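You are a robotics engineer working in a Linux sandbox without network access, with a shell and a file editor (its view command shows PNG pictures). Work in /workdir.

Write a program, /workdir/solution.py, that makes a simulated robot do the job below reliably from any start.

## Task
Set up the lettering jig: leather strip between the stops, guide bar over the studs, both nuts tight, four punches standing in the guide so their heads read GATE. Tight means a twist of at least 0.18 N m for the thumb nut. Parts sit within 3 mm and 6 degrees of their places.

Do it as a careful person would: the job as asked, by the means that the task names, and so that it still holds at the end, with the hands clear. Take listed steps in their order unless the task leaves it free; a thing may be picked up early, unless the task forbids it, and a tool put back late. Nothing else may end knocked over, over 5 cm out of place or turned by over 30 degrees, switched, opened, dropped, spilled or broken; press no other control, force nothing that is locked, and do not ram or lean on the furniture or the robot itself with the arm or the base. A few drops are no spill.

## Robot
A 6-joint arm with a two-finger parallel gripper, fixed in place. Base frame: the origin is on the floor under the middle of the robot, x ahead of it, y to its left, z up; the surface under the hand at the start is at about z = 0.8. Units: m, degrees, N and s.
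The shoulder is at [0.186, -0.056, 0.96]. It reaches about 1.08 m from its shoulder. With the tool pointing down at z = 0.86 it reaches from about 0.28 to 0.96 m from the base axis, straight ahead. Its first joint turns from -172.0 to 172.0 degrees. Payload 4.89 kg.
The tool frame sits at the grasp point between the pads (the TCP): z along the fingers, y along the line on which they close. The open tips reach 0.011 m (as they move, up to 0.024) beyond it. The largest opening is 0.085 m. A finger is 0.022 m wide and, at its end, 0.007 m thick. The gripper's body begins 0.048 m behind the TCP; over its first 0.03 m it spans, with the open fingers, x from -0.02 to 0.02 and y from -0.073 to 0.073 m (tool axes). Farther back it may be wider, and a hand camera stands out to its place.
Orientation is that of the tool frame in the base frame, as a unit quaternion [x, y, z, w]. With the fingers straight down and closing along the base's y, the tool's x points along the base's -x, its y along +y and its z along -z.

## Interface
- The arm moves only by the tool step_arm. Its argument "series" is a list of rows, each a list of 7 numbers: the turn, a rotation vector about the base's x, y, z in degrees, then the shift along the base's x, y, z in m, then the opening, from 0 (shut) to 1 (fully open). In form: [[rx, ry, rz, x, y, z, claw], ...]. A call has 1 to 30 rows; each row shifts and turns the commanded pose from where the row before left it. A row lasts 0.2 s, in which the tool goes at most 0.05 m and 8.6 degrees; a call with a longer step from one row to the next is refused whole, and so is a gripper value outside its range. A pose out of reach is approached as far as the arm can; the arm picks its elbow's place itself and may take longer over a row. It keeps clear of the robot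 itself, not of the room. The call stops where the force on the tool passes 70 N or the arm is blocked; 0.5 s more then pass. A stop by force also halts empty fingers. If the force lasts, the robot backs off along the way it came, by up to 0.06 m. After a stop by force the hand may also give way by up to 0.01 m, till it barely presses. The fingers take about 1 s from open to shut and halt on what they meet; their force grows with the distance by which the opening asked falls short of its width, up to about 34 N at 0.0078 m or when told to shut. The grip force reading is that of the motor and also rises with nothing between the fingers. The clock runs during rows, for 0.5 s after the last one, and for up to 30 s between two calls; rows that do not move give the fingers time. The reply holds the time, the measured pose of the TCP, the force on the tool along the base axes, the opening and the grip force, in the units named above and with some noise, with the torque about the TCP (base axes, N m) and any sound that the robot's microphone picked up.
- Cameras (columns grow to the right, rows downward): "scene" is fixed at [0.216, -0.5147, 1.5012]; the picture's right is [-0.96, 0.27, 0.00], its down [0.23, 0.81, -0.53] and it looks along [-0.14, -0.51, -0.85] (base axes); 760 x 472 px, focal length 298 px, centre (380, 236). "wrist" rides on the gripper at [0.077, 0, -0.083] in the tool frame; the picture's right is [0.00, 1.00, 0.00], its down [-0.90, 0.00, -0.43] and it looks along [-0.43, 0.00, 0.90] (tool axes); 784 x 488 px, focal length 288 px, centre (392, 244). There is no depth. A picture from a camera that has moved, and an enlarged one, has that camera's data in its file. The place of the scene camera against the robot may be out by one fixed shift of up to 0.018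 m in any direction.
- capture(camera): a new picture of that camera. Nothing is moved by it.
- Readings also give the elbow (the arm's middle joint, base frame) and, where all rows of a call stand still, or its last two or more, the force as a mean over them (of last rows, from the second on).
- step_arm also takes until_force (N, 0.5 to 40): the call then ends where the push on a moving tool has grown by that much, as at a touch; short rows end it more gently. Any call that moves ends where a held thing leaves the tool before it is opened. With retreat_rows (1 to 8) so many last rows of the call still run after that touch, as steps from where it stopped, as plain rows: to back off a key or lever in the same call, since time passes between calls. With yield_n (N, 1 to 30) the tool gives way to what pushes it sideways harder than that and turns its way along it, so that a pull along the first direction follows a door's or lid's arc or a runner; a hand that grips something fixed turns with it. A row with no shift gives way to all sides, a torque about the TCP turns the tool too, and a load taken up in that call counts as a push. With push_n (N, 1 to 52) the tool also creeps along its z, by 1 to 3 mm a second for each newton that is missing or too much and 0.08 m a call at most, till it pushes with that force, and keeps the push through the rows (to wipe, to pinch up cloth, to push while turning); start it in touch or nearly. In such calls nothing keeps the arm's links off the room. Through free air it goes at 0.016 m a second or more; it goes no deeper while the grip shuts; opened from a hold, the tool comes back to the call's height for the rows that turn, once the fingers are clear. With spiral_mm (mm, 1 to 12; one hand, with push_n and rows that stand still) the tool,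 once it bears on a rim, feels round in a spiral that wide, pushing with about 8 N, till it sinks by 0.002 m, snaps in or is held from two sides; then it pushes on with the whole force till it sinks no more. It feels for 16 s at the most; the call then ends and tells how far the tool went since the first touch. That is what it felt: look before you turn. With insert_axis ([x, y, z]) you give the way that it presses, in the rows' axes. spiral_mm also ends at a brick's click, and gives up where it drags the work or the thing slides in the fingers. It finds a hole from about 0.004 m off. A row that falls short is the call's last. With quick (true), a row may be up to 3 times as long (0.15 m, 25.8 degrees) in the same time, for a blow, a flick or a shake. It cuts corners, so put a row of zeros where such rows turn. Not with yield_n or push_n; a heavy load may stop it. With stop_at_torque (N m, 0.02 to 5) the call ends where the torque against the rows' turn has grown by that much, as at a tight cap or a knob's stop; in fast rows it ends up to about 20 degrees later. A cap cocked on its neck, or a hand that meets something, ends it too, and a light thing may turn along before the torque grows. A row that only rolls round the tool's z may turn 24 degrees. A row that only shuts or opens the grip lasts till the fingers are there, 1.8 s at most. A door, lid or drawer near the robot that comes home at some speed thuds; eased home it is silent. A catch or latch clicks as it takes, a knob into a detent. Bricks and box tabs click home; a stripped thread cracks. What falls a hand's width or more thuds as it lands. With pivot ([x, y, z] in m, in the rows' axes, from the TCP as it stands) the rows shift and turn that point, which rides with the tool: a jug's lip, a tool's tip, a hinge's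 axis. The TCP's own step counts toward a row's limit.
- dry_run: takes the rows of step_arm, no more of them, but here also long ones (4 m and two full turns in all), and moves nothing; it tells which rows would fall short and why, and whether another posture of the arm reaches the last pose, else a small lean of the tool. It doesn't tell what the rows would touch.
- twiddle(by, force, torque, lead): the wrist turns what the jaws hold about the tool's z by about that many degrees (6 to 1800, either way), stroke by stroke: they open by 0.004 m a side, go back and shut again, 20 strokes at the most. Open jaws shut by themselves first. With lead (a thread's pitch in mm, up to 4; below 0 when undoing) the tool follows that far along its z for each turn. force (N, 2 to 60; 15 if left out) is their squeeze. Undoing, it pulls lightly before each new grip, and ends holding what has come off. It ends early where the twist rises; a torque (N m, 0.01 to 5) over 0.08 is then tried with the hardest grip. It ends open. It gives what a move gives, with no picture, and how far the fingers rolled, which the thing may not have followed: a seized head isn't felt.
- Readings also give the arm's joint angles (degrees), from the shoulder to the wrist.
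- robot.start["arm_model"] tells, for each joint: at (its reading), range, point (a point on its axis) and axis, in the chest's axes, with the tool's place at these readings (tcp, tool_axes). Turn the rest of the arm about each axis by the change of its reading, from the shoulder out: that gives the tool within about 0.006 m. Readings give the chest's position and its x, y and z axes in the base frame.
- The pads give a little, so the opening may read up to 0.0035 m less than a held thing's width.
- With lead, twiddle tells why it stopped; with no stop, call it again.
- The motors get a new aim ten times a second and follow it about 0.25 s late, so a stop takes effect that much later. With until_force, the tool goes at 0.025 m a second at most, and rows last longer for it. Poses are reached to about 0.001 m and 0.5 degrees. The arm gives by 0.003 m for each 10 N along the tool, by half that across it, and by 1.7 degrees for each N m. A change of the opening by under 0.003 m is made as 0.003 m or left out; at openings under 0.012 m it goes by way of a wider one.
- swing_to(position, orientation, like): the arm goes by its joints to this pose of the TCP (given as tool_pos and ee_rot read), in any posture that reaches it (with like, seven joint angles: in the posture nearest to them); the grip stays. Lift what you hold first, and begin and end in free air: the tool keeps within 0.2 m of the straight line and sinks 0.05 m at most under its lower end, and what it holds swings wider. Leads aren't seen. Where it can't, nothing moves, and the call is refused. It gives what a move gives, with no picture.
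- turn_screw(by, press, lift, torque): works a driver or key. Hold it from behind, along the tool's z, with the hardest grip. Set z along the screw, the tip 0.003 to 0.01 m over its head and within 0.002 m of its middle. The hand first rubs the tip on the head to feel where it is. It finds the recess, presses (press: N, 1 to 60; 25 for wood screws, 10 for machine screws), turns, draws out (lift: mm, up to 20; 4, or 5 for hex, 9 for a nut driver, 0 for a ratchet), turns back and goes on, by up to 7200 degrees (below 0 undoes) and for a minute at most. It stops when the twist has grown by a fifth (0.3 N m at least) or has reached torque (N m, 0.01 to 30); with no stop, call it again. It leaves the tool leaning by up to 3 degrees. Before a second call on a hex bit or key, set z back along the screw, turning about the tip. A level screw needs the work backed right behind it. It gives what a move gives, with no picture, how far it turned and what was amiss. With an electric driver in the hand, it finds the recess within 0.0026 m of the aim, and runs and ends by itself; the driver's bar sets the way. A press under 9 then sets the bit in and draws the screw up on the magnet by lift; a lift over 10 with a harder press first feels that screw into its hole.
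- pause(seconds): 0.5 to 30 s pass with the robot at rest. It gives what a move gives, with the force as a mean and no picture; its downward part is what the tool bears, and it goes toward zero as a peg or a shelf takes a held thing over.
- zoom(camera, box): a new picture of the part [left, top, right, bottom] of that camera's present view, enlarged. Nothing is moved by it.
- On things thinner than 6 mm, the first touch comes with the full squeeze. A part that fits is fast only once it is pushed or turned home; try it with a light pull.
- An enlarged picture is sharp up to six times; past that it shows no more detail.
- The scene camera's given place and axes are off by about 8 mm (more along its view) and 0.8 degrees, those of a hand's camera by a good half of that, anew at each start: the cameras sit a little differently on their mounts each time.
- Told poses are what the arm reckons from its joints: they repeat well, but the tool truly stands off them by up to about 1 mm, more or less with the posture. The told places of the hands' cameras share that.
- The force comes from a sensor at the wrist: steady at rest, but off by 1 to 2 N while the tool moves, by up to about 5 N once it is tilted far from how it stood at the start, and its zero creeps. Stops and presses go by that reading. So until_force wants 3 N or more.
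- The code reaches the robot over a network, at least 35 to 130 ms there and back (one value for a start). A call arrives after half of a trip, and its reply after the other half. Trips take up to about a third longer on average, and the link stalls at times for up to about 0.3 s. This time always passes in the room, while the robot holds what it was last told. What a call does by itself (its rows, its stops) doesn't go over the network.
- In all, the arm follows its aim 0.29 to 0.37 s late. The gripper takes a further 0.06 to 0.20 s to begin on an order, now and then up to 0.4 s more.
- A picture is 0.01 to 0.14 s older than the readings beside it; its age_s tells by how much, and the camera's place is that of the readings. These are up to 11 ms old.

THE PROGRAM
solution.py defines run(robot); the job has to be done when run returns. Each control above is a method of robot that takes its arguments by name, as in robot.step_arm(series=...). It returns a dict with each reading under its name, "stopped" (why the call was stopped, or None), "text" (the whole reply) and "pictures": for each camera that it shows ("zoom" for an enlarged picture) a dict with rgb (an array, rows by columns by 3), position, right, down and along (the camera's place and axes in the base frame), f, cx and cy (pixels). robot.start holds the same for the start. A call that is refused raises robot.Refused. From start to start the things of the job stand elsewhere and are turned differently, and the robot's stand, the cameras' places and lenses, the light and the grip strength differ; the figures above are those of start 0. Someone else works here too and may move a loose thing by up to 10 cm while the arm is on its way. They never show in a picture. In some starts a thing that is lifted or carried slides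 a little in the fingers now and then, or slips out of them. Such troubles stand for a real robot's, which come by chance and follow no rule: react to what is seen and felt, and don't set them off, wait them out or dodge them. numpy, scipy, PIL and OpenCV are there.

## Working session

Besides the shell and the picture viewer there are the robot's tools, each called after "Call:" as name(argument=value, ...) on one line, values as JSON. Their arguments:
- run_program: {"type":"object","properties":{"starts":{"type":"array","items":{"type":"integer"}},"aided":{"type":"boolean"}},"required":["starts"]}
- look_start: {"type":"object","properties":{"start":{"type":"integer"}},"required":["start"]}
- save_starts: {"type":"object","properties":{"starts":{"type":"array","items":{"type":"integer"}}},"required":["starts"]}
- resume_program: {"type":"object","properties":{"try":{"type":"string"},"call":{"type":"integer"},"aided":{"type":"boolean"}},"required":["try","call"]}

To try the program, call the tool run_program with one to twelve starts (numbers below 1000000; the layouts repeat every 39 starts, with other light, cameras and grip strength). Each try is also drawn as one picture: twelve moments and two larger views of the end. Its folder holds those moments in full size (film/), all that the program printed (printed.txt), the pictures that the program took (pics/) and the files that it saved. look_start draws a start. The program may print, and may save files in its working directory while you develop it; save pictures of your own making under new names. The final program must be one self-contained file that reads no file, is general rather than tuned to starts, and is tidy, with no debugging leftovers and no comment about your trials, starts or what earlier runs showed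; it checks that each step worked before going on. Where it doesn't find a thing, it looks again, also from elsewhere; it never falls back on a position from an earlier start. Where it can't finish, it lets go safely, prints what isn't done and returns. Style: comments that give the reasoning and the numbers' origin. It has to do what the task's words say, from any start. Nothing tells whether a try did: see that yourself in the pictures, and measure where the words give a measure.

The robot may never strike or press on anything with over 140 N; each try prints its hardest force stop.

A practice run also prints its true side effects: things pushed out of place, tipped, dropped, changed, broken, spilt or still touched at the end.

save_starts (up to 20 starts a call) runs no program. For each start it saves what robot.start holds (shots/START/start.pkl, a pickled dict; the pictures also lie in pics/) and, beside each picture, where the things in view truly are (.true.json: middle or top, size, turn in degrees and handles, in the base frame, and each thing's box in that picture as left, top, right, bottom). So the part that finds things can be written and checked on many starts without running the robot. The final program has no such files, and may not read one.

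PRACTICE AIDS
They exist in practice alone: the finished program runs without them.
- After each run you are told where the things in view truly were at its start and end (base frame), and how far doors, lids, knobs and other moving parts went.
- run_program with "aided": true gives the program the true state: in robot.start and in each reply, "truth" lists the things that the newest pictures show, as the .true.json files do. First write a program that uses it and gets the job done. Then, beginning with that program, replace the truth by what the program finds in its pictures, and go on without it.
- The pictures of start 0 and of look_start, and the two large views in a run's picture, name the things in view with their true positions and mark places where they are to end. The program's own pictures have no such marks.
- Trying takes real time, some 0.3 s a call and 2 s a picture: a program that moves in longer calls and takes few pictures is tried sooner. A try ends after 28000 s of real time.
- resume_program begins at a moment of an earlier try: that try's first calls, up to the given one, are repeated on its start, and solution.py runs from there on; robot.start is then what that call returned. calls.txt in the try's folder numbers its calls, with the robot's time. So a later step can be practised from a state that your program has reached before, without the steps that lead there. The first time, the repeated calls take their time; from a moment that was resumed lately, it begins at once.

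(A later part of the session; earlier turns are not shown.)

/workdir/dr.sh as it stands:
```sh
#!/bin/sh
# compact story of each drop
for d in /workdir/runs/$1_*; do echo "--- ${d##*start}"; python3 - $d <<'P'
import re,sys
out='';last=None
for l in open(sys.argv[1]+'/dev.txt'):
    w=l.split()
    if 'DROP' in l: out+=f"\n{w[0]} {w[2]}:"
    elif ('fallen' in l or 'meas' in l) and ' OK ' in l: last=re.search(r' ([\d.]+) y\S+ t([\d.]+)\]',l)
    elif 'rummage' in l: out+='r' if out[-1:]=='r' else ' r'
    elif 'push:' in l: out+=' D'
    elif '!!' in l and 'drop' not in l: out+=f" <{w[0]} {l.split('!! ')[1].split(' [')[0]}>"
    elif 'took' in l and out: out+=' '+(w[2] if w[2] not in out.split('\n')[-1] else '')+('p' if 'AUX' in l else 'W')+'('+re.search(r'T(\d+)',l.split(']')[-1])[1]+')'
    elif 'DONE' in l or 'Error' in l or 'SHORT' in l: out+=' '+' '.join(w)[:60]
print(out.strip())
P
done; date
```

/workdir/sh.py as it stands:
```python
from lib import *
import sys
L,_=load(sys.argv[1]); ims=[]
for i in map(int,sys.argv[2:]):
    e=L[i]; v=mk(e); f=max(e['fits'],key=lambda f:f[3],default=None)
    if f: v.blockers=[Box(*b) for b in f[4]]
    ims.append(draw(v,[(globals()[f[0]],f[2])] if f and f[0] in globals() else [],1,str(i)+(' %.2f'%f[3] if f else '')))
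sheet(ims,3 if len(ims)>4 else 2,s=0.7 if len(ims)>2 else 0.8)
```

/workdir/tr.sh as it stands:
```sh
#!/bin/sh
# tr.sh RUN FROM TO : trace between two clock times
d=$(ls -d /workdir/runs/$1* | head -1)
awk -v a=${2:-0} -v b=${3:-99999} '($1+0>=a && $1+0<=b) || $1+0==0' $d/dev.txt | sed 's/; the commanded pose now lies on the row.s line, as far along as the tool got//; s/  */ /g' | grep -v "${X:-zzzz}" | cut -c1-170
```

Call:
run_program(starts=[10,12,24,29,54,56,57], aided=true)

```text
start 10: the program ran to its end; ended at 1161 s after 683 calls; force stops 0; side effects: none; picture: runs/030_start10/film.png
truly, at the start (base frame, m): lettering jig middle [0.485, 0.488, 0.826], turned -96.0 degrees; leather strip middle [0.367, 0.358, 0.81], turned 170.0 degrees; guide bar middle [0.385, 0.527, 0.809], turned -98.0 degrees; letter punch middle [0.501, 0.643, 0.835], turned -104.0 degrees; letter punch middle [0.455, 0.654, 0.835], turned -104.0 degrees; letter punch middle [0.513, 0.689, 0.835], turned -104.0 degrees; letter punch middle [0.466, 0.701, 0.835], turned -104.0 degrees; thumb nut middle [0.503, 0.342, 0.808], turned 77.0 degrees; thumb nut middle [0.578, 0.397, 0.808], turned 7.0 degrees; wooden rest middle [0.365, 0.334, 0.805], turned -6.0 degrees; badge blank middle [0.596, 0.236, 0.803], turned -96.0 degrees; badge blank middle [0.59, 0.166, 0.803], turned -96.0 degrees; badge blank middle [0.583, 0.097, 0.803], turned -96.0 degrees; booklet middle [0.591, -0.025, 0.802], turned -96.0 degrees
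truly, at the end (base frame, m): lettering jig middle [0.485, 0.488, 0.826], turned -96.0 degrees; leather strip middle [0.485, 0.488, 0.817], turned -96.0 degrees; guide bar middle [0.485, 0.488, 0.828], turned -96.0 degrees; letter punch middle [0.501, 0.644, 0.835], turned -104.0 degrees; letter punch middle [0.455, 0.655, 0.835], turned -104.0 degrees; letter punch middle [0.513, 0.69, 0.835], turned -104.0 degrees; letter punch middle [0.467, 0.702, 0.835], turned -104.0 degrees; thumb nut middle [0.503, 0.342, 0.808], turned 77.0 degrees; thumb nut middle [0.578, 0.397, 0.808], turned 7.0 degrees; punch rack middle [0.484, 0.673, 0.81], turned -104.0 degrees; wooden rest middle [0.365, 0.329, 0.805], turned -5.0 degrees; pencil middle [0.724, 0.52, 0.895], turned 84.0 degrees; pencil middle [0.729, 0.565, 0.895], turned 84.0 degrees; leather key fob middle [0.715, 0.425, 0.802], turned -96.0 degrees; pencil stand middle [0.729, 0.565, 0.825], turned -96.0 degrees; leather key fob middle [0.709, 0.366, 0.802], turned -96.0 degrees
trouble: drop
trouble: drop
trouble: the fingers closed to 8 mm
trouble: the strip does not stay upright
trouble: a part slipped out of the fingers
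trouble: drop
trouble: the fingers met something on the way down
trouble: drop
trouble: a part slipped out of the fingers
trouble: a part slipped out of the fingers
trouble: drop
trouble: a part slipped out of the fingers

start 12: the program ran to its end; ended at 814 s after 536 calls; force stops 1, the hardest at 70 N; side effects: none; picture: runs/030_start12/film.png
truly, at the start (base frame, m): lettering jig middle [0.57, -0.359, 0.826], turned -67.0 degrees; leather strip middle [0.337, -0.341, 0.812], turned -112.0 degrees; guide bar middle [0.475, -0.218, 0.809], turned -156.0 degrees; letter punch middle [0.677, -0.281, 0.835], turned -163.0 degrees; letter punch middle [0.663, -0.235, 0.835], turned -163.0 degrees; letter punch middle [0.723, -0.267, 0.835], turned -163.0 degrees; letter punch middle [0.709, -0.221, 0.835], turned -163.0 degrees; thumb nut middle [0.46, -0.313, 0.808], turned 19.0 degrees; thumb nut middle [0.324, -0.448, 0.808], turned 34.0 degrees; wooden rest middle [0.337, -0.341, 0.805], turned -112.0 degrees; badge blank middle [0.337, -0.54, 0.803], turned -168.0 degrees; pencil middle [0.646, -0.576, 0.895], turned 12.0 degrees; leather key fob middle [0.494, -0.608, 0.802], turned -168.0 degrees; pencil middle [0.69, -0.567, 0.895], turned 12.0 degrees; leather key fob middle [0.436, -0.621, 0.802], turned -168.0 degrees; badge blank middle [0.268, -0.554, 0.803], turned -168.0 degrees
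truly, at the end (base frame, m): lettering jig middle [0.571, -0.359, 0.826], turned -67.0 degrees; leather strip middle [0.572, -0.36, 0.817], turned -67.0 degrees; guide bar middle [0.571, -0.359, 0.828], turned 113.0 degrees; letter punch middle [0.587, -0.395, 0.849], turned 113.0 degrees; letter punch middle [0.577, -0.371, 0.849], turned 113.0 degrees; letter punch middle [0.567, -0.347, 0.849], turned 113.0 degrees; letter punch middle [0.557, -0.322, 0.849], turned 113.0 degrees; thumb nut middle [0.6, -0.427, 0.851], turned 18.0 degrees; thumb nut middle [0.542, -0.291, 0.851], turned 68.0 degrees; punch rack middle [0.693, -0.251, 0.81], turned -163.0 degrees; pencil middle [0.646, -0.576, 0.895], turned 12.0 degrees; pencil middle [0.69, -0.567, 0.895], turned 12.0 degrees; pencil middle [0.734, -0.558, 0.895], turned 12.0 degrees; wooden rest middle [0.337, -0.341, 0.805], turned -112.0 degrees; pencil stand middle [0.69, -0.567, 0.825], turned -168.0 degrees; leather key fob middle [0.553, -0.596, 0.802], turned -168.0 degrees
trouble: drop
trouble: drop
trouble: the fingers closed to 0 mm

start 24: the program ran to its end; ended at 972 s after 588 calls; force stops 0; side effects: none; picture: runs/030_start24/film.png
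truly, at the start (base frame, m): lettering jig middle [0.349, -0.601, 0.826], turned 168.0 degrees; leather strip middle [0.256, -0.465, 0.812], turned -78.0 degrees; guide bar middle [0.417, -0.489, 0.809], turned 137.0 degrees; letter punch middle [0.536, -0.538, 0.835], turned 153.0 degrees; letter punch middle [0.558, -0.495, 0.835], turned 153.0 degrees; letter punch middle [0.579, -0.56, 0.835], turned 153.0 degrees; letter punch middle [0.601, -0.517, 0.835], turned 153.0 degrees; thumb nut middle [0.208, -0.559, 0.808], turned 5.0 degrees; thumb nut middle [0.153, -0.491, 0.808], turned 88.0 degrees; badge blank middle [-0.031, -0.659, 0.803], turned 169.0 degrees; badge blank middle [0.038, -0.672, 0.803], turned 169.0 degrees; booklet middle [-0.152, -0.657, 0.802], turned 169.0 degrees; badge blank middle [0.107, -0.685, 0.803], turned 169.0 degrees; wooden rest middle [0.256, -0.465, 0.805], turned -78.0 degrees; leather key fob middle [0.167, -0.798, 0.802], turned 169.0 degrees; leather key fob middle [0.226, -0.809, 0.802], turned 169.0 degrees
truly, at the end (base frame, m): lettering jig middle [0.349, -0.601, 0.826], turned 168.0 degrees; leather strip middle [0.349, -0.6, 0.817], turned -12.0 degrees; guide bar middle [0.35, -0.601, 0.828], turned -12.0 degrees; letter punch middle [0.388, -0.61, 0.849], turned 168.0 degrees; letter punch middle [0.363, -0.604, 0.849], turned 168.0 degrees; letter punch middle [0.337, -0.599, 0.849], turned 167.0 degrees; letter punch middle [0.312, -0.593, 0.849], turned 168.0 degrees; thumb nut middle [0.277, -0.586, 0.851], turned 13.0 degrees; thumb nut middle [0.422, -0.616, 0.851], turned 105.0 degrees; wooden rest middle [0.256, -0.465, 0.805], turned -78.0 degrees; pencil middle [0.378, -0.838, 0.895], turned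 -11.0 degrees; pencil middle [0.423, -0.846, 0.895], turned -11.0 degrees; leather key fob middle [0.285, -0.82, 0.802], turned 169.0 degrees; leather key fob middle [0.226, -0.809, 0.802], turned 169.0 degrees; badge blank middle [0.107, -0.685, 0.803], turned 169.0 degrees; punch rack middle [0.569, -0.527, 0.81], turned 153.0 degrees
trouble: drop
trouble: drop
trouble: row 5 steps farther than a row can; nothing moved

start 29: the program ran to its end; ended at 432 s after 280 calls; force stops 0; side effects: fob guide is still touched; picture: runs/030_start29/film.png
truly, at the start (base frame, m): lettering jig middle [0.386, -0.705, 0.826], turned 165.0 degrees; leather strip middle [0.2, -0.596, 0.812], turned -139.0 degrees; guide bar middle [0.417, -0.561, 0.809], turned 152.0 degrees; letter punch middle [0.57, -0.726, 0.835], turned 158.0 degrees; letter punch middle [0.588, -0.681, 0.835], turned 158.0 degrees; letter punch middle [0.615, -0.744, 0.835], turned 158.0 degrees; letter punch middle [0.633, -0.7, 0.835], turned 158.0 degrees; thumb nut middle [0.281, -0.798, 0.808], turned 6.0 degrees; thumb nut middle [0.186, -0.801, 0.808], turned 20.0 degrees; badge blank middle [-0.016, -0.738, 0.803], turned 165.0 degrees; wooden rest middle [0.2, -0.596, 0.805], turned -139.0 degrees; badge blank middle [0.051, -0.756, 0.803], turned 165.0 degrees; booklet middle [-0.137, -0.726, 0.802], turned 165.0 degrees; badge blank middle [0.119, -0.774, 0.803], turned 165.0 degrees; booklet middle [-0.258, -0.694, 0.802], turned 165.0 degrees
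truly, at the end (base frame, m): lettering jig middle [0.403, -0.654, 0.826], turned 135.0 degrees; leather strip middle [0.403, -0.654, 0.817], turned -46.0 degrees; guide bar middle [0.389, -0.61, 0.862], turned 170.0 degrees; letter punch middle [0.57, -0.726, 0.835], turned 158.0 degrees; letter punch middle [0.588, -0.681, 0.835], turned 158.0 degrees; letter punch middle [0.615, -0.744, 0.835], turned 158.0 degrees; letter punch middle [0.633, -0.7, 0.835], turned 158.0 degrees; thumb nut middle [0.281, -0.798, 0.808], turned 6.0 degrees; thumb nut middle [0.186, -0.801, 0.808], turned 20.0 degrees; punch rack middle [0.602, -0.713, 0.81], turned 158.0 degrees; wooden rest middle [0.2, -0.596, 0.805], turned -139.0 degrees; laminating pouch middle [0.701, -0.762, 0.8], turned 165.0 degrees; pencil middle [0.379, -0.946, 0.895], turned -15.0 degrees; pencil middle [0.422, -0.957, 0.895], turned -15.0 degrees; pencil stand middle [0.422, -0.957, 0.825], turned 165.0 degrees; leather key fob middle [0.287, -0.922, 0.802], turned 165.0 degrees
trouble: drop
trouble: drop
CRASH

start 54: the program ran to its end; ended at 969 s after 599 calls; force stops 0; side effects: none; picture: runs/030_start54/film.png
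truly, at the start (base frame, m): lettering jig middle [0.529, -0.53, 0.826], turned 177.0 degrees; leather strip middle [0.308, -0.464, 0.812], turned 5.0 degrees; guide bar middle [0.607, -0.4, 0.809], turned 156.0 degrees; letter punch middle [0.688, -0.58, 0.835], turned -179.0 degrees; letter punch middle [0.687, -0.532, 0.835], turned -179.0 degrees; letter punch middle [0.736, -0.579, 0.835], turned -179.0 degrees; letter punch middle [0.735, -0.531, 0.835], turned -179.0 degrees; thumb nut middle [0.355, -0.538, 0.808], turned 12.0 degrees; thumb nut middle [0.428, -0.644, 0.808], turned -8.0 degrees; badge blank middle [0.213, -0.651, 0.803], turned 177.0 degrees; badge blank middle [0.143, -0.648, 0.803], turned 177.0 degrees; badge blank middle [0.283, -0.654, 0.803], turned 177.0 degrees; wooden rest middle [0.305, -0.445, 0.805], turned -80.0 degrees; booklet middle [0.022, -0.662, 0.802], turned 177.0 degrees; leather key fob middle [0.358, -0.758, 0.802], turned 177.0 degrees; leather key fob middle [0.418, -0.76, 0.802], turned 177.0 degrees
truly, at the end (base frame, m): lettering jig middle [0.529, -0.53, 0.826], turned 177.0 degrees; leather strip middle [0.528, -0.529, 0.817], turned -3.0 degrees; guide bar middle [0.528, -0.531, 0.828], turned 177.0 degrees; letter punch middle [0.567, -0.532, 0.849], turned 177.0 degrees; letter punch middle [0.541, -0.531, 0.849], turned 177.0 degrees; letter punch middle [0.514, -0.531, 0.849], turned 177.0 degrees; letter punch middle [0.489, -0.529, 0.849], turned 178.0 degrees; thumb nut middle [0.603, -0.533, 0.851], turned 14.0 degrees; thumb nut middle [0.455, -0.527, 0.851], turned 37.0 degrees; pencil middle [0.573, -0.767, 0.895], turned -3.0 degrees; punch rack middle [0.712, -0.555, 0.81], turned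 -179.0 degrees; pencil middle [0.618, -0.769, 0.895], turned -3.0 degrees; wooden rest middle [0.305, -0.445, 0.805], turned -80.0 degrees; leather key fob middle [0.478, -0.763, 0.802], turned 177.0 degrees; leather key fob middle [0.418, -0.76, 0.802], turned 177.0 degrees; pencil middle [0.663, -0.771, 0.895], turned -3.0 degrees
truly, parts that move: laminator power switch slides from 0 (shut) to 14 (open) mm: 0 at the start, 0 to 0 on the way, 0 at the end
trouble: drop
trouble: the fingers closed to 0 mm
trouble: drop
trouble: a part slipped out of the fingers

start 56: the program ran to its end; ended at 651 s after 439 calls; force stops 0; side effects: none; picture: runs/030_start56/film.png
truly, at the start (base frame, m): lettering jig middle [0.321, 0.648, 0.826], turned -126.0 degrees; leather strip middle [0.235, 0.392, 0.812], turned -11.0 degrees; guide bar middle [0.171, 0.601, 0.809], turned -77.0 degrees; letter punch middle [0.187, 0.769, 0.835], turned -80.0 degrees; letter punch middle [0.14, 0.761, 0.835], turned -80.0 degrees; letter punch middle [0.179, 0.817, 0.835], turned -80.0 degrees; letter punch middle [0.132, 0.808, 0.835], turned -80.0 degrees; thumb nut middle [0.404, 0.513, 0.808], turned 101.0 degrees; thumb nut middle [0.413, 0.416, 0.808], turned -74.0 degrees; wooden rest middle [0.235, 0.392, 0.805], turned -11.0 degrees; punch rack middle [0.16, 0.789, 0.81], turned -80.0 degrees; pencil middle [0.525, 0.731, 0.895], turned 104.0 degrees; badge blank middle [0.497, 0.42, 0.803], turned -76.0 degrees
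truly, at the end (base frame, m): lettering jig middle [0.32, 0.649, 0.826], turned -126.0 degrees; leather strip middle [0.32, 0.649, 0.817], turned 55.0 degrees; guide bar middle [0.32, 0.649, 0.828], turned -125.0 degrees; letter punch middle [0.343, 0.681, 0.849], turned -125.0 degrees; letter punch middle [0.328, 0.66, 0.849], turned -125.0 degrees; letter punch middle [0.313, 0.638, 0.849], turned -125.0 degrees; letter punch middle [0.298, 0.617, 0.849], turned -125.0 degrees; thumb nut middle [0.363, 0.709, 0.851], turned 115.0 degrees; thumb nut middle [0.277, 0.588, 0.851], turned -54.0 degrees; pencil middle [0.525, 0.731, 0.895], turned 104.0 degrees; punch rack middle [0.16, 0.789, 0.81], turned -80.0 degrees; pencil stand middle [0.514, 0.774, 0.825], turned -76.0 degrees; leather key fob middle [0.547, 0.638, 0.802], turned -76.0 degrees; wooden rest middle [0.235, 0.392, 0.805], turned -11.0 degrees; leather key fob middle [0.561, 0.58, 0.802], turned -76.0 degrees; badge blank middle [0.497, 0.42, 0.803], turned -76.0 degrees
trouble: drop
trouble: a part slipped out of the fingers

start 57: the program ran to its end; ended at 1197 s after 643 calls; force stops 0; side effects: none; picture: runs/030_start57/film.png
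truly, at the start (base frame, m): lettering jig middle [0.645, -0.482, 0.826], turned -176.0 degrees; leather strip middle [0.44, -0.387, 0.812], turned -103.0 degrees; guide bar middle [0.674, -0.387, 0.809], turned -8.0 degrees; letter punch middle [0.817, -0.38, 0.835], turned 172.0 degrees; letter punch middle [0.824, -0.332, 0.835], turned 172.0 degrees; letter punch middle [0.865, -0.386, 0.835], turned 172.0 degrees; letter punch middle [0.871, -0.339, 0.835], turned 172.0 degrees; thumb nut middle [0.54, -0.366, 0.808], turned 11.0 degrees; thumb nut middle [0.421, -0.545, 0.808], turned 166.0 degrees; wooden rest middle [0.44, -0.387, 0.805], turned -103.0 degrees; badge blank middle [0.414, -0.633, 0.803], turned -176.0 degrees; badge blank middle [0.345, -0.637, 0.803], turned -176.0 degrees; badge blank middle [0.275, -0.642, 0.803], turned -176.0 degrees; leather key fob middle [0.501, -0.727, 0.802], turned -176.0 degrees; booklet middle [0.156, -0.67, 0.802], turned -176.0 degrees
truly, at the end (base frame, m): lettering jig middle [0.645, -0.482, 0.826], turned -176.0 degrees; leather strip middle [0.645, -0.483, 0.817], turned 3.0 degrees; guide bar middle [0.646, -0.482, 0.828], turned 4.0 degrees; letter punch middle [0.817, -0.38, 0.835], turned 172.0 degrees; letter punch middle [0.824, -0.332, 0.835], turned 172.0 degrees; letter punch middle [0.865, -0.386, 0.835], turned 172.0 degrees; letter punch middle [0.871, -0.339, 0.835], turned 172.0 degrees; thumb nut middle [0.54, -0.366, 0.808], turned 11.0 degrees; thumb nut middle [0.421, -0.545, 0.808], turned 166.0 degrees; pencil middle [0.715, -0.713, 0.895], turned 4.0 degrees; wooden rest middle [0.438, -0.387, 0.805], turned -106.0 degrees; punch rack middle [0.844, -0.359, 0.81], turned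 172.0 degrees; pencil middle [0.76, -0.71, 0.895], turned 4.0 degrees; leather key fob middle [0.621, -0.719, 0.802], turned -176.0 degrees; pencil stand middle [0.76, -0.71, 0.825], turned -176.0 degrees; leather key fob middle [0.561, -0.723, 0.802], turned -176.0 degrees
trouble: the fingers closed to 0 mm
trouble: drop
trouble: a part slipped out of the fingers
trouble: drop
trouble: the strip does not stay upright
trouble: the fingers met something on the way down
trouble: drop
```

```bash
cd /workdir && ./dr.sh 030 | cut -c1-330; X='letter\|offset' ./tr.sh 030_start29 395 | tail -32 | grep -v "in g$\|r=f(" | cut -c1-150;  grep "row 5 steps" runs/030_start24/dev.txt | cut -c1-200
```

```text
--- 10
<51.8 the fingers met something on the way down> r D D D D D stripW(0) W(0) W(0) W(0)
253.9 strip: r W(19)
306.0 strip: r W(15)
360.6 strip: r <422.5 the fingers closed to 8 mm> r D D D D D D D <638.3 the strip does not stay upright> <668.2 a part slipped out of the fingers> D W(0)
724.5 strip: r <769.3 the fingers met something on the way down> D W(0) W(0) barW(0)
886.1 bar: r p(90) <937.0 a part slipped out of the fingers> r p(90) <989.1 a part slipped out of the fingers> r W(0)
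1043.1 bar: r W(0) <1097.4 a part slipped out of the fingers> r W(0) 1160.8 == DONE test
--- 12
<215.7 the fingers closed to 0 mm> barW(0)
250.5 bar: r p(36) W(0)
361.9 bar: r p(37) <466.5 the fingers closed to 0 mm> r W(0) firstW(0) secondW(0) GW(0) AW(0) TW(0) EW(0) 814.1 == DONE
--- 24
<131.3 it does not go into its place> stripW(0) W(0) <235.3 the fingers closed to 0 mm> barW(0)
270.7 bar: r p(90) r W(0)
416.9 bar: r p(36) p(1) p(0) W(0) <589.5 row 5 steps farther than a row can; nothing moved> W(0) firstW(0) secondW(0) D GW(0) AW(0) TW(0) EW(0) 972.2 == DONE
--- 29
<210.9 the fingers closed to 0 mm> barW(0)
242.9 bar: r p(38) r W(0)
373.0 bar: r p(42) ValueError: need at least one array to concatenate
--- 54
<230.1 the fingers closed to 0 mm> barW(0)
264.6 bar: r p(40) <368.8 the fingers closed to 0 mm> r W(0)
431.9 bar: r p(42) r W(0) firstW(0) D secondW(0) <678.6 a part slipped out of the fingers> r W(0) GW(0) AW(0) TW(0) EW(0) 968.8 == DONE
--- 56
<221.7 the fingers closed to 0 mm> barW(0)
255.0 bar: r W(0) <311.1 a part slipped out of the fingers> r W(0) firstW(0) secondW(0) GW(0) AW(0) TW(0) EW(0) 651.2 == DONE
--- 57
221.5 strip: r <274.6 the fingers closed to 0 mm> W(13)
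302.0 strip: r p(25) <361.6 a part slipped out of the fingers> r p(23) W(0)
459.6 strip: r D D D D D r D D D D D D D r D D D D D r D D D D D r D D D D D <846.1 the strip does not stay upright> r D D D D D r D D D <1042.5 the fingers met something on the way down> D D W(0)
1097.2 strip: r W(0) barW(0) 1197.2 == DONE test
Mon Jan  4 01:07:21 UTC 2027
 File "solution.py", line 1835, in park
 self.set_down(self.clearing(self.load, seen, release).best() @ release @ self.held)
 ~~~~~~~~~~~~~^^^^^^^^^^^^^^^^^^^^^^^^^^^^^^^^^^^^^^^^^^^^^^^^^^^^^^^^^^^^^^^^^^^^^^
 File "solution.py", line 1800, in set_down
 self.check_load()
 ~~~~~~~~~~~~~~~^^
 File "solution.py", line 1785, in check_load
 fit = refine(views, seen.shape.body, slid, freedom)
 File "solution.py", line 519, in refine
 traces = [trace(v, guess @ nudge(x), model, reach) for v in views]
 ~~~~~^^^^^^^^^^^^^^^^^^^^^^^^^^^^^^^^^^^
 File "solution.py", line 439, in trace
 edges = model(carry(inv(T), view.eye) / MM)
 File "solution.py", line 394, in bar_edges
 return np.vstack([block_edges(*BAR, eye, 3.0)] + [holes] * int(abs(unit(eye)[2]) > 0.2))
 ~~~~~~~~~~~^^^^^^^^^^^^^^^^
 File "solution.py", line 331, in block_edges
 return np.vstack(found)
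 ~~~~~~~~~^^^^^^^
 return _nx.concatenate(arrs, 0, dtype=dtype, casting=casting)
 ~~~~~~~~~~~~~~~^^^^^^^^^^^^^^^^^^^^^^^^^^^^^^^^^^^^^^^
ValueError: need at least one array to concatenate

 589.5 !! row 5 steps farther than a row can; nothing moved ['lay_bar', '_insert', 'insert', 'ferry', 'fly', 'follow', 'step', 'call', '_answer'] [29.5 -515.1 828.2 y-15.1 t179.7]
```

```bash
cd /workdir && cat > tq.sh <<'P'
#!/bin/sh
# terse trace
X="${X:-refit\|letter\|offset\|set_down\|rummage\|search\|hover}" /workdir/tr.sh "$@" | grep "^ *[0-9]" | awk '!(/fallen/ && p~/fallen/ && $3==q) && !(/stop:/ && p~/stop:/ && /touch/) {print} {p=$0;q=$3}' | sed 's/push: .*/push/; s/A_//; s/\[.[a-z_]*., .*.\] \[/[/' | cut -c1-135
P
chmod +x tq.sh; ./tq.sh 030_start29 372 440; echo; ./tq.sh 030_start24 416 600; echo; ./tq.sh 030_start57 459 600
```

```text
 373.0 DROP bar
 375.8 !! drop [327.0 -726.1 897.5 y142.6 t179.8]
 386.7 fallen [81, 82, 83] BAR OK [321.5 -734.7 810.9 y-28.4 t33.9] s0.80 1108
 398.1 fallen [84, 85, 86] BAR OK [323.2 -732.9 810.1 y-29.0 t42.1] s0.98 1124
 412.6 meas [90, 91] JIG OK [385.7 -703.2 799.7 y-15.4 t0.0] s0.91 607 d0.3
 412.6 == set_aside bar
 426.6 took bar [ 0.1 -64.7 -168. 64. -6. -15.2] w33.9 [-76.91 -47.91 87.87] 34+7 l0 T42 AUX
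 426.6 > park [323.6 -732.4 809.8 y-29.3 t42.1]
 431.7 Traceback (most recent call last):

 416.9 DROP bar
 419.9 !! drop [291.9 -628.9 897.1 y146.0 t179.9]
 431.8 fallen [82, 83, 84] BAR OK [284.1 -636.6 808.5 y-23.5 t36.1] s0.98 1124
 444.3 fallen [85, 86, 87] BAR OK [284.1 -636.6 808.4 y-23.5 t35.8] s0.98 1124
 459.2 meas [91, 92] JIG OK [348.8 -600.8 800.1 y-12.0 t0.0] s0.89 620 d0.4
 459.2 == set_aside bar
 474.6 took bar [ 0. 55.3 171.2 -64.5 -5.3 -19. ] w34.8 [-87.31 -63.81 283.07] 35+12 l0 T36 AUX
 474.6 > park [284.1 -636.6 808.4 y-23.5 t35.8]
 480.8 held 93 [ 0.4 55.1 171.2 -65.4 -4.4 -19. ] [0.77] 0.77
 487.6 stop: r17: touch [20.5 -443.7 832.1 y29.9 t144.1] [-0.1, 0.9, -0.7] w34.3
 488.8 > let_go [-39.5 -470.8 813.4 y-150.1 t0.3]
 504.8 meas [94, 95] JIG OK [349.0 -600.5 799.7 y-12.0 t0.0] s0.91 632 d0.4
 509.3 meas [96, 97] STRIP OK [348.4 -599.9 815.2 y168.1 t0.5] s0.98 300 d0.2
 509.3 == lay_bar bar
 515.7 meas [98, 99] BAR OK [-39.8 -465.6 799.6 y-149.9 t0.6] s0.97 694 d5.2
 528.6 took bar [ 0.6 -30. 0.1 3.8 0.1 -31.3] w29.9 [-107.42 38.41 530.13] 30+12 l30 T1 AUX
 528.6 > park [-40.0 -465.5 799.7 y30.0 t0.6]
 531.8 held 100 [ 0.3 -30.2 0.2 3.7 0.3 -31.6] [0.93] 0.93
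 537.0 stop: r16: touch [-27.0 -487.4 829.5 y-0.2 t149.9] [0.9, 1.3, 0.3] w29.9
 538.2 > let_go [-39.9 -487.5 800.3 y0.3 t0.3]
 547.4 meas [101, 102] BAR OK [-39.3 -487.5 799.7 y0.2 t0.1] s0.96 760 d0.6
 559.1 took bar [ 0.1 -20.1 -0. 3. 0. -30.7] w29.9 [-107.01 71.76 437.95] 30+12 l20 T0 AUX
 559.1 > park [-39.2 -487.4 799.7 y0.4 t0.3]
 562.1 held 103 [ 0. -19.9 0.1 3. 0.6 -30.7] [0.95] 0.95
 567.2 stop: r15: touch [-1.4 -506.8 829.9 y-14.8 t160.0] [0.2, 0.3, 0.0] w29.9
 568.5 > let_go [-8.8 -504.2 800.0 y-14.9 t0.1]
 577.8 meas [104, 105] BAR OK [-8.8 -504.6 799.8 y-14.9 t0.1] s0.97 760 d0.4
 589.5 took bar [ 0. -0. -0. -39.7 0. -28.4] w29.9 [-108.41 86.53 404.02] 30+12 l0 T0 
 589.5 !! row 5 steps farther than a row can; nothing moved [29.5 -515.1 828.2 y-15.
 589.5 > park [-8.7 -504.7 799.7 y-15.1 t0.3]
 593.6 held 106 [ -0. 0.4 0.1 -40.1 0.4 -28.2] [0.81] 0.81
 598.9 stop: r16: touch [63.1 -446.8 828.4 y14.7 t179.7] [0.3, 0.1, -0.2] w29.9

 459.6 DROP strip
 462.5 !! drop [700.0 -443.0 893.2 y154.0 t179.7]
 474.3 fallen [88, 89, 90] STRIP OK [699.0 -437.7 812.0 y168.6 t24.5] s0.89 450
 485.9 fallen [91, 92, 93] STRIP OK [698.8 -437.9 812.5 y168.7 t25.1] s0.92 450
 500.8 meas [97, 98] JIG OK [645.1 -481.3 799.9 y3.9 t0.0] s0.93 583 d0.1
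 500.8 == lay_strip strip
 516.3 stop: r12: touch [698.1 -432.2 840.4 y168.6 t180.0] [-0.2, 0.0, 0.9] w0.0
 517.9 push
 520.2 push
 522.6 push
 524.2 push
 527.1 push
 535.1 meas [99, 100] STRIP NO [692.0 -435.5 810.3 y169.8 t24.9] s0.43 300 d23.0
 544.4 fallen [101, 102, 103] STRIP OK [699.0 -436.4 811.9 y169.8 t24.3] s0.90 450
 555.9 fallen [104, 105, 106] STRIP OK [698.9 -436.6 811.8 y169.8 t24.6] s0.92 450
 581.6 stop: r12: touch [698.9 -434.5 841.7 y170.0 t179.5] [0.0, -0.1, 1.2] w0.0
 583.2 push
 585.5 push
 587.9 push
 589.5 push
 592.2 push
 600.0 meas [110, 111] STRIP OK [700.3 -434.8 805.4 y171.2 t5.3] s0.67 234 d30.4
```

```bash
cd /workdir && ./tq.sh 030_start56 165 235; echo; ./tq.sh 030_start24 100 135 | tail -8; echo; grep -B3 "passed its limit" runs/030_start12/dev.txt | sed 's/  */ /g' | cut -c1-150;  ./tq.sh 030_start12 410 470 | tail -12; ./tq.sh 030_start10 925 940
```

```text
 177.3 took strip [ 0. -0. -0. -0.1 0. -24.1] w30.8 [ 57.08 2.27 218.86] 31+12 l0 T0 
 180.2 held 42 [ -0. -0.9 0.4 0.3 0.4 -23.9] [0.96] 0.96
 187.3 stop: r5: touch [321.8 647.0 842.3 y-125.7 t179.3] [-0.1, 0.3, 0.4] w30.8
 187.3 lowered True gap 3.5 [-0.2 0.1 0.1 0.1 0.3 -3.5]
 187.3 > let_go [322.1 646.8 818.4 y-125.4 t0.2]
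 196.0 meas [43, 44] STRIP OK [322.1 646.7 816.9 y-125.4 t5.9] s0.97 300 d0.1
 200.0 meas [45, 46] JIG OK [320.3 648.1 799.8 y54.7 t0.0] s0.93 617 d0.4
 221.7 !! the fingers closed to 0 mm [321.8 647.1 842.5 y-125.3 t179.7]
 228.9 meas [49, 50] JIG OK [320.1 648.1 799.9 y54.7 t0.0] s0.92 617 d0.2
 233.0 meas [51, 52] STRIP OK [319.1 648.6 815.7 y-125.3 t1.8] s0.95 299 d3.6
 233.0 == lay_bar bar

 115.1 lowered False gap 4.4 [-0.1 0.2 -0.1 -0.3 -0.4 -4.4]
 118.2 held 29 [ -0. -0.4 -0. -0.3 0.8 -23.3] [0.97] 0.97
 122.3 stop: r4: touch [349.7 -599.0 841.9 y168.2 t179.8] [0.6, -0.2, 1.2] w30.7
 123.8 lowered False gap 4.0 [-0. 0.2 -0. -0.3 -0.6 -4. ]
 126.9 held 30 [ -0. -0.6 0. -0.1 0.7 -23.5] [0.97] 0.97
 129.7 stop: r4: touch [349.3 -598.0 842.2 y168.2 t179.4] [0.0, -0.7, 2.0] w30.7
 131.3 lowered False gap 4.1 [ 0.1 -0. -0.1 0.1 0.5 -4.1]
 131.3 !! it does not go into its place [] [349.3 -598.0 842.1 y168.2 t179.4]

 182.5 > let_go [568.6 -360.9 818.0 y112.9 t0.0]
 190.9 meas [43, 44] A_STRIP OK [568.4 -361.5 816.6 y113.0 t6.3] s0.98 298 d0.6
 194.9 meas [45, 46] A_JIG OK [570.1 -359.5 799.6 y-67.2 t0.0] s0.91 617 d0.5
 214.2 stop: r1: the force on the tool passed its limit at 70 N (the readings are from after the stop) [567.7 -361.8 842.7 y112.8 t179.7] [-0.8, 0.4, 
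 415.7 took bar [-37.1 0. 0. -63.9 -5.4 -17.6] w34.4 [-47.23 28.87 419.29] 35+12 l0 T37 AUX
 415.7 > park [506.6 -324.5 808.4 y104.0 t37.2]
 422.4 held 84 [-36.9 0.1 0.1 -64.8 -5.4 -16.8] [0.7] 0.7
 428.9 stop: r17: touch [204.0 -354.9 832.1 y59.7 t143.3] [-2.8, 1.4, -2.3] w34.4
 430.0 > let_go [167.1 -408.0 815.3 y59.9 t0.2]
 444.0 meas [85, 86] JIG OK [571.0 -359.3 799.6 y-67.4 t0.0] s0.90 632 d0.2
 448.0 meas [87, 88] STRIP OK [572.2 -360.2 814.7 y112.9 t0.4] s0.98 300 d0.1
 448.0 == lay_bar bar
 454.3 meas [89, 90] BAR OK [163.9 -403.7 800.1 y60.4 t0.3] s0.97 728 d5.4
 466.5 !! the fingers closed to 0 mm [163.4 -403.7 828.3 y60.5 t179.8]
 935.0 took bar [ -0.1 127.1 127.5 -0.2 -9. -28.4] w18.1 [ 45.5 -53.4 263.33] 18+12 l0 T90 AUX
 935.0 > park [403.7 548.3 814.9 y99.0 t89.9]
 937.0 stop: r5: the held thing left the tool [413.0 541.6 874.8 y-84.5 t178.7] [-0.7, 0.3, -1.0] w0.0
```

```bash
cd /workdir && python3 sh.py 030_start29 85 92
```

```text
(no output)
```

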